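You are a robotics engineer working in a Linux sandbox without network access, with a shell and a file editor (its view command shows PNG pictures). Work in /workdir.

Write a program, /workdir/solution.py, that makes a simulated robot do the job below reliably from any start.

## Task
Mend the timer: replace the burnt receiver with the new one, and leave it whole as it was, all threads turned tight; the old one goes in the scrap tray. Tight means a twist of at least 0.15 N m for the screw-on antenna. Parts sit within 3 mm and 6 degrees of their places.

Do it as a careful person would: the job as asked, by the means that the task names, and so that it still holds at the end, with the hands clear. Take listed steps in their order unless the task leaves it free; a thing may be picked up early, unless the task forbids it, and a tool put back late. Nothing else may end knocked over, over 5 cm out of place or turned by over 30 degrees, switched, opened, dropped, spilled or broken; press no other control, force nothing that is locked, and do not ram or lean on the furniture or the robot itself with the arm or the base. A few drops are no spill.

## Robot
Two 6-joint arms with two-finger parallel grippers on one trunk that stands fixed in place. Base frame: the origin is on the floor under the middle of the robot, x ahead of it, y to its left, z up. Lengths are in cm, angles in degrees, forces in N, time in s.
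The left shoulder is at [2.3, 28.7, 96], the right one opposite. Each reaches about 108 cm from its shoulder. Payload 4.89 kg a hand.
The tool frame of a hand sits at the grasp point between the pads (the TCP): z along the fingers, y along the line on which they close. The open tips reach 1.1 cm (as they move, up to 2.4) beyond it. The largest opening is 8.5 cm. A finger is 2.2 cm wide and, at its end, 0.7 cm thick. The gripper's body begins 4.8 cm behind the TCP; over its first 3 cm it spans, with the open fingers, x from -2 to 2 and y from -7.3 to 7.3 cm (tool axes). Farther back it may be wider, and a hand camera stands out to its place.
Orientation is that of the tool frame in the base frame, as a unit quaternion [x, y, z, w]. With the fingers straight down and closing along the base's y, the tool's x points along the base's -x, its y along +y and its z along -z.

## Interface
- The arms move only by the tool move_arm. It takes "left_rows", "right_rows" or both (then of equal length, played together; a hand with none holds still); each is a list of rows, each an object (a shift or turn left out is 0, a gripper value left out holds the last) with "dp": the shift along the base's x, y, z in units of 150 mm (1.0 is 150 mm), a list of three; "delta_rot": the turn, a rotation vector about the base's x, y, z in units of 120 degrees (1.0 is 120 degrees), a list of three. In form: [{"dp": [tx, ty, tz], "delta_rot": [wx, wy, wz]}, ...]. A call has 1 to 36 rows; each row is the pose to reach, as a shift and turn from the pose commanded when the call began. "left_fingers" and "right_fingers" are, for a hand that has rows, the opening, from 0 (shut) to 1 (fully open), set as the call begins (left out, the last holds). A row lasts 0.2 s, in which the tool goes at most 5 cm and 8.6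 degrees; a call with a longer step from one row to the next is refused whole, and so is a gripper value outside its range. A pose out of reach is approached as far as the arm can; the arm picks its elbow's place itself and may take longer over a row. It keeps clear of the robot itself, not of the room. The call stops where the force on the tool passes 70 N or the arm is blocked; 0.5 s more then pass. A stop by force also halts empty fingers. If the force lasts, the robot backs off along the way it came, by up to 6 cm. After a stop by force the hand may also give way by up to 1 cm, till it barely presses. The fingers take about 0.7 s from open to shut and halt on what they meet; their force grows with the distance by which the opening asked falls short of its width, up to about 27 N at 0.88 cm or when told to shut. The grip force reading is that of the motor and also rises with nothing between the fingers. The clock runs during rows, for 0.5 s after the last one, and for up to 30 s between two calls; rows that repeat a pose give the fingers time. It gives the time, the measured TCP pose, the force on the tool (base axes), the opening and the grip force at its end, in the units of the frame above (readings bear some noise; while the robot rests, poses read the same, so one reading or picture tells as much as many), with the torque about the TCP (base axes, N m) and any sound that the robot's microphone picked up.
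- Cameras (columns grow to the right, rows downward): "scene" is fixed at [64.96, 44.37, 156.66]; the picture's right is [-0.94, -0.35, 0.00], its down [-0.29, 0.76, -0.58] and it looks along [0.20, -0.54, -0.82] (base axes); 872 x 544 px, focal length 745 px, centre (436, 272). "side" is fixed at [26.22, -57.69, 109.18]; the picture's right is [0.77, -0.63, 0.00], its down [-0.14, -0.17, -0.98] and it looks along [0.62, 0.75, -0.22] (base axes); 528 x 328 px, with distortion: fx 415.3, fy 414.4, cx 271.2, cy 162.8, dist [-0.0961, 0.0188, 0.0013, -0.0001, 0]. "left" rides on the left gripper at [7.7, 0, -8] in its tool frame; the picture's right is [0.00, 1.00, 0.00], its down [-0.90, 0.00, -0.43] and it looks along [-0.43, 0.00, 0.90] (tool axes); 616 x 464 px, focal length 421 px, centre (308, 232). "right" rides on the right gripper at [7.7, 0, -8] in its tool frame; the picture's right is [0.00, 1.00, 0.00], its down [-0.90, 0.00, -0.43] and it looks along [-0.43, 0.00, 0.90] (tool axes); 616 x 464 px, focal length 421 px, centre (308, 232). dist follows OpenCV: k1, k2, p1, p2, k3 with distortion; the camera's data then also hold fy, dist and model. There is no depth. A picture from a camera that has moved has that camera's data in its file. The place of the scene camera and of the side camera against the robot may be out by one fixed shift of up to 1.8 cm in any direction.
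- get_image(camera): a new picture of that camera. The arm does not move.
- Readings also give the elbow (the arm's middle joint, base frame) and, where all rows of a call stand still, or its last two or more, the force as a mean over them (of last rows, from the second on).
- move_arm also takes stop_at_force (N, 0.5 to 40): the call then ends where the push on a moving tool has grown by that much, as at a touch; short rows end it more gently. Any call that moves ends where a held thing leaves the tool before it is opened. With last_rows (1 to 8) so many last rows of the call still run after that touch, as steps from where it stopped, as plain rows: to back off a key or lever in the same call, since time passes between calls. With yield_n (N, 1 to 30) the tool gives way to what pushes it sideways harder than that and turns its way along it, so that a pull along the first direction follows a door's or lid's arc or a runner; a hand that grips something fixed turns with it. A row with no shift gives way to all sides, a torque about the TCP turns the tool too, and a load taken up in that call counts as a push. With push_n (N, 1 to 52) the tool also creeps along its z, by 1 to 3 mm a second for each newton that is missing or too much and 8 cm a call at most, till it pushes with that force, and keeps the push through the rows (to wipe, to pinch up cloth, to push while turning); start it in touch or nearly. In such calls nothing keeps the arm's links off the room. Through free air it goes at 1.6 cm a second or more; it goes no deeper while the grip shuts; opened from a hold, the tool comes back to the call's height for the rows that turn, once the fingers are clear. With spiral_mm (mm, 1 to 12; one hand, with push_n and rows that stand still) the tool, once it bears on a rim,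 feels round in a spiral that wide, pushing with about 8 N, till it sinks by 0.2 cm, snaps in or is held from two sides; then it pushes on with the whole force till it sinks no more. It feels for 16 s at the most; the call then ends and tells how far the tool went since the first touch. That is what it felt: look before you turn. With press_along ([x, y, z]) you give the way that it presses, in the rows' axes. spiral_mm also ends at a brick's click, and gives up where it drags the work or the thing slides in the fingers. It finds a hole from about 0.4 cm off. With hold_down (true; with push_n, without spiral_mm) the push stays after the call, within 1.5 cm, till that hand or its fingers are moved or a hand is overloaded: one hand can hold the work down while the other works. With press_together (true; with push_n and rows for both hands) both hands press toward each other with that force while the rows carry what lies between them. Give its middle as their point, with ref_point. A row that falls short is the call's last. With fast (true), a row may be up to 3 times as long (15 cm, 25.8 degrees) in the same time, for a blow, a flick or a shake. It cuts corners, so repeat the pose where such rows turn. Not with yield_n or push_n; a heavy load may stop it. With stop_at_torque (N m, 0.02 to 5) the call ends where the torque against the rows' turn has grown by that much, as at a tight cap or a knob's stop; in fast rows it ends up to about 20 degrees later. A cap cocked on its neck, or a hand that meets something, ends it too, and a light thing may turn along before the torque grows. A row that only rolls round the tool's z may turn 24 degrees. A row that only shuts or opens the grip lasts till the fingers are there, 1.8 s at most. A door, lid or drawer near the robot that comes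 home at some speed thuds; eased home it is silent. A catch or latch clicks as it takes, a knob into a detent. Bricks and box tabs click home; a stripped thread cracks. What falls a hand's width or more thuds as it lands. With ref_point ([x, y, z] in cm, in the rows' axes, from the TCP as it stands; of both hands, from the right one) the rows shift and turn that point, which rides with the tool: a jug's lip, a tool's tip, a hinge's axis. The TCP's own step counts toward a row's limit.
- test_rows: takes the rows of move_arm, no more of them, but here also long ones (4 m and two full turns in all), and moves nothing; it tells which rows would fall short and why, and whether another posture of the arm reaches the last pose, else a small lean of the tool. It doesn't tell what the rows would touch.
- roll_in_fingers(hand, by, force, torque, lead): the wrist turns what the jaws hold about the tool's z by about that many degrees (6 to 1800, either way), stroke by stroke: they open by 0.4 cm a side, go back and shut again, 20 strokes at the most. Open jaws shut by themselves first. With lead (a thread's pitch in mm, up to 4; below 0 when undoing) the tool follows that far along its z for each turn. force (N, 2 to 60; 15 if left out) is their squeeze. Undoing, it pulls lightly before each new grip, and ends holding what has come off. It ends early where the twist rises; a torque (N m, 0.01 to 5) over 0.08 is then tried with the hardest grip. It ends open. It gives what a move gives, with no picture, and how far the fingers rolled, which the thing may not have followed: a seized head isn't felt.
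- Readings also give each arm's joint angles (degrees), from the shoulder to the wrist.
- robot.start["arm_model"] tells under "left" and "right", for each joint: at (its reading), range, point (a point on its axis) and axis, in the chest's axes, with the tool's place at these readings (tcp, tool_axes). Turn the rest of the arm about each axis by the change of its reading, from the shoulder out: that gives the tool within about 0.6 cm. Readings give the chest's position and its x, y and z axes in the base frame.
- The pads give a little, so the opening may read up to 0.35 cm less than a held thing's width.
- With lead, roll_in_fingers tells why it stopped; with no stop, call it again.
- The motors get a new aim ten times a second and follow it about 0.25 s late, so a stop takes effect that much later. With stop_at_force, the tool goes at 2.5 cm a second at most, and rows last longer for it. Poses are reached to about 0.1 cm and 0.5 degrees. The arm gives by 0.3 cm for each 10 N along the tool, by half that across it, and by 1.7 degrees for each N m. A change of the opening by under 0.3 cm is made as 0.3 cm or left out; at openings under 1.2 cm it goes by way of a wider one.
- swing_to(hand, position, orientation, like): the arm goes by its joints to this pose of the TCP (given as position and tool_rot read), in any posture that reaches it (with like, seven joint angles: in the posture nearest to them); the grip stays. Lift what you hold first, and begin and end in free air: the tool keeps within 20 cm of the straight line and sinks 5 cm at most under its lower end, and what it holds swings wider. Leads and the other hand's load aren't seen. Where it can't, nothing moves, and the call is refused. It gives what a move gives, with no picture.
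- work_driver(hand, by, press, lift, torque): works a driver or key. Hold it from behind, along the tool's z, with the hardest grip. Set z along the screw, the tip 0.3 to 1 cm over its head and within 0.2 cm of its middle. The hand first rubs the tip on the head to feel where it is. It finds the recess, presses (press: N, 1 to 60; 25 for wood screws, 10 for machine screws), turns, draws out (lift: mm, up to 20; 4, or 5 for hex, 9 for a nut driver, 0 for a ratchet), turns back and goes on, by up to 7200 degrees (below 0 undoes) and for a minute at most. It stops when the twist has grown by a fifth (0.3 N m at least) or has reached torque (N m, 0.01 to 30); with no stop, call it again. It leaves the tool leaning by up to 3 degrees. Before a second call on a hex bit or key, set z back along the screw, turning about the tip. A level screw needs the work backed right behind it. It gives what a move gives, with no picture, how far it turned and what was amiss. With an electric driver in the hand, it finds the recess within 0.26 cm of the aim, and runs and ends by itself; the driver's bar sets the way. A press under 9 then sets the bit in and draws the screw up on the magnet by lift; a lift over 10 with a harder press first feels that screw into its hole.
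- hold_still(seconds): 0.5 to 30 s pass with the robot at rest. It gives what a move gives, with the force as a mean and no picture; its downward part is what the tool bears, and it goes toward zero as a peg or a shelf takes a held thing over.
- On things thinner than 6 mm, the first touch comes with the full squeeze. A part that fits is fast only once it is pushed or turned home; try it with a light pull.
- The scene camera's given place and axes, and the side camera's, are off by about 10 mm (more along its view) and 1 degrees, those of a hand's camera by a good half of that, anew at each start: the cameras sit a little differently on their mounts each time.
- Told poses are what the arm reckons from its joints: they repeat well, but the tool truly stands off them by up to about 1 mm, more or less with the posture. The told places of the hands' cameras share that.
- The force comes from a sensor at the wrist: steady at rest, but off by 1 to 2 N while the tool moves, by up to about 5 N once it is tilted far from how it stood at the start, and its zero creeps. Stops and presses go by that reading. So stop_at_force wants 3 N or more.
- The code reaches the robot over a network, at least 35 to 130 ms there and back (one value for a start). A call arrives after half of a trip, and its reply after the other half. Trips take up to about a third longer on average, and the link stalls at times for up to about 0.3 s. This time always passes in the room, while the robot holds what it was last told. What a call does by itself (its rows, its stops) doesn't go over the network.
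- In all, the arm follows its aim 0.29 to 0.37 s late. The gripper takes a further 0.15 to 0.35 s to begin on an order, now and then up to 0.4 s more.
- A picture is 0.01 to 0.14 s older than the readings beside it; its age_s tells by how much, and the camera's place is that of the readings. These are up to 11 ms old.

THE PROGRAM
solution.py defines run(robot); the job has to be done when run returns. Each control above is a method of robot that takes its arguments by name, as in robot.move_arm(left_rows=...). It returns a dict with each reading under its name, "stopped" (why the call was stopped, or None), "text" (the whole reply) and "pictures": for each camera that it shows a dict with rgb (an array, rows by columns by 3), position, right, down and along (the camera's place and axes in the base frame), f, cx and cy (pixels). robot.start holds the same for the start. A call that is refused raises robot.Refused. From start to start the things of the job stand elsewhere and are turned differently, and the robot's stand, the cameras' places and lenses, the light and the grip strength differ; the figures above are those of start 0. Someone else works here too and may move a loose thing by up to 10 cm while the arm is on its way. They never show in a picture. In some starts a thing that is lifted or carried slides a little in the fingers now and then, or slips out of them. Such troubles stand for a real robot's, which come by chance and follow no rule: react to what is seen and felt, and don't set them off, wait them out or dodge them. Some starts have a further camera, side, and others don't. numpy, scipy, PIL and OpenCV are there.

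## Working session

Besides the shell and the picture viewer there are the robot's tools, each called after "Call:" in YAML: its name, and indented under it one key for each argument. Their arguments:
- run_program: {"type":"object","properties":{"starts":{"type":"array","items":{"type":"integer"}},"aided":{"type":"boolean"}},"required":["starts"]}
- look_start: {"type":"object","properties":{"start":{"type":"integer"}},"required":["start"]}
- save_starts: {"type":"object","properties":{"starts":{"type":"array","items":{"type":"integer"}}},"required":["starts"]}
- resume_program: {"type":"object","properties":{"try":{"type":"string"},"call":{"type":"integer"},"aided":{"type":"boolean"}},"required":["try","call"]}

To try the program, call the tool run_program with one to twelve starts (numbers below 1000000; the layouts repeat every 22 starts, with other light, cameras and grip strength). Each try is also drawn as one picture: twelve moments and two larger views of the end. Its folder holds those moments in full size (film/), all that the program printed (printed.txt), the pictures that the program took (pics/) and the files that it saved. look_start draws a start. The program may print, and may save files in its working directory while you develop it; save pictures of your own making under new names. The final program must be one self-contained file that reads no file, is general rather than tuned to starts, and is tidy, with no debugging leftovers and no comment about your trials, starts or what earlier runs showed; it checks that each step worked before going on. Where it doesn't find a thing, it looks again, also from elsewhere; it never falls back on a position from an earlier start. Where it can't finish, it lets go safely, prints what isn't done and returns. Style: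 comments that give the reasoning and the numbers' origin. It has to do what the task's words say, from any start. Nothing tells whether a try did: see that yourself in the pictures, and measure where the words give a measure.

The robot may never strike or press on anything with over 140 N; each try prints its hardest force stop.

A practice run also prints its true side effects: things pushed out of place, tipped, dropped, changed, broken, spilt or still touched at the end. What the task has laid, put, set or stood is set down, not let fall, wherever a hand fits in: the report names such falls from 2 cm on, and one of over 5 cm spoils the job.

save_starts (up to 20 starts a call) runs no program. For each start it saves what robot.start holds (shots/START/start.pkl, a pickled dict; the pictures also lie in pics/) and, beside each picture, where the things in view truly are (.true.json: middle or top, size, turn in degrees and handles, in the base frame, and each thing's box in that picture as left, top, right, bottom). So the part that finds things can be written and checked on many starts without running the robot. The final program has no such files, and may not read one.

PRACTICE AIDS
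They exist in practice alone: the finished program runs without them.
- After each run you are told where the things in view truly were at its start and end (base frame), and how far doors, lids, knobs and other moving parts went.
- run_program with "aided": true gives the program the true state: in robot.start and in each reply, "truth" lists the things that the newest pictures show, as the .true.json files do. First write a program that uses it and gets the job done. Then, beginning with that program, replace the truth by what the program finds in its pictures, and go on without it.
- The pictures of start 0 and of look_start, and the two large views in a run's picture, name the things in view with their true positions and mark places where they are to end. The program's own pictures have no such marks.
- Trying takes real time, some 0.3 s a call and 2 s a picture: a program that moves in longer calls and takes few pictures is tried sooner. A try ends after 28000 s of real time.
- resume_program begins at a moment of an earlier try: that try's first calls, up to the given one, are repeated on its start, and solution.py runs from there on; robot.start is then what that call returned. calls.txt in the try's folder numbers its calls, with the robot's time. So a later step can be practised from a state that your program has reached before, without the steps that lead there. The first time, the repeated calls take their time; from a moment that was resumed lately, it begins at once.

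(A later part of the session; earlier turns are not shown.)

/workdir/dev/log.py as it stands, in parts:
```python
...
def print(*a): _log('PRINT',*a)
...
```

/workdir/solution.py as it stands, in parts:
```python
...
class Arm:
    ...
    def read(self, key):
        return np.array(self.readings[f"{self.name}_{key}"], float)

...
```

```bash
cd /workdir && cmp solution.py dev/solution_v9.py && echo identical && python3 -c "import ast;ast.parse(open('solution.py').read());print('parses')" && wc -l solution.py && grep -nE "open\(|truth|pickle|imwrite|imread|\.save\(" solution.py; echo "grep rc: $?"
```

```text
identical
parses
1866 solution.py
grep rc: 1
```

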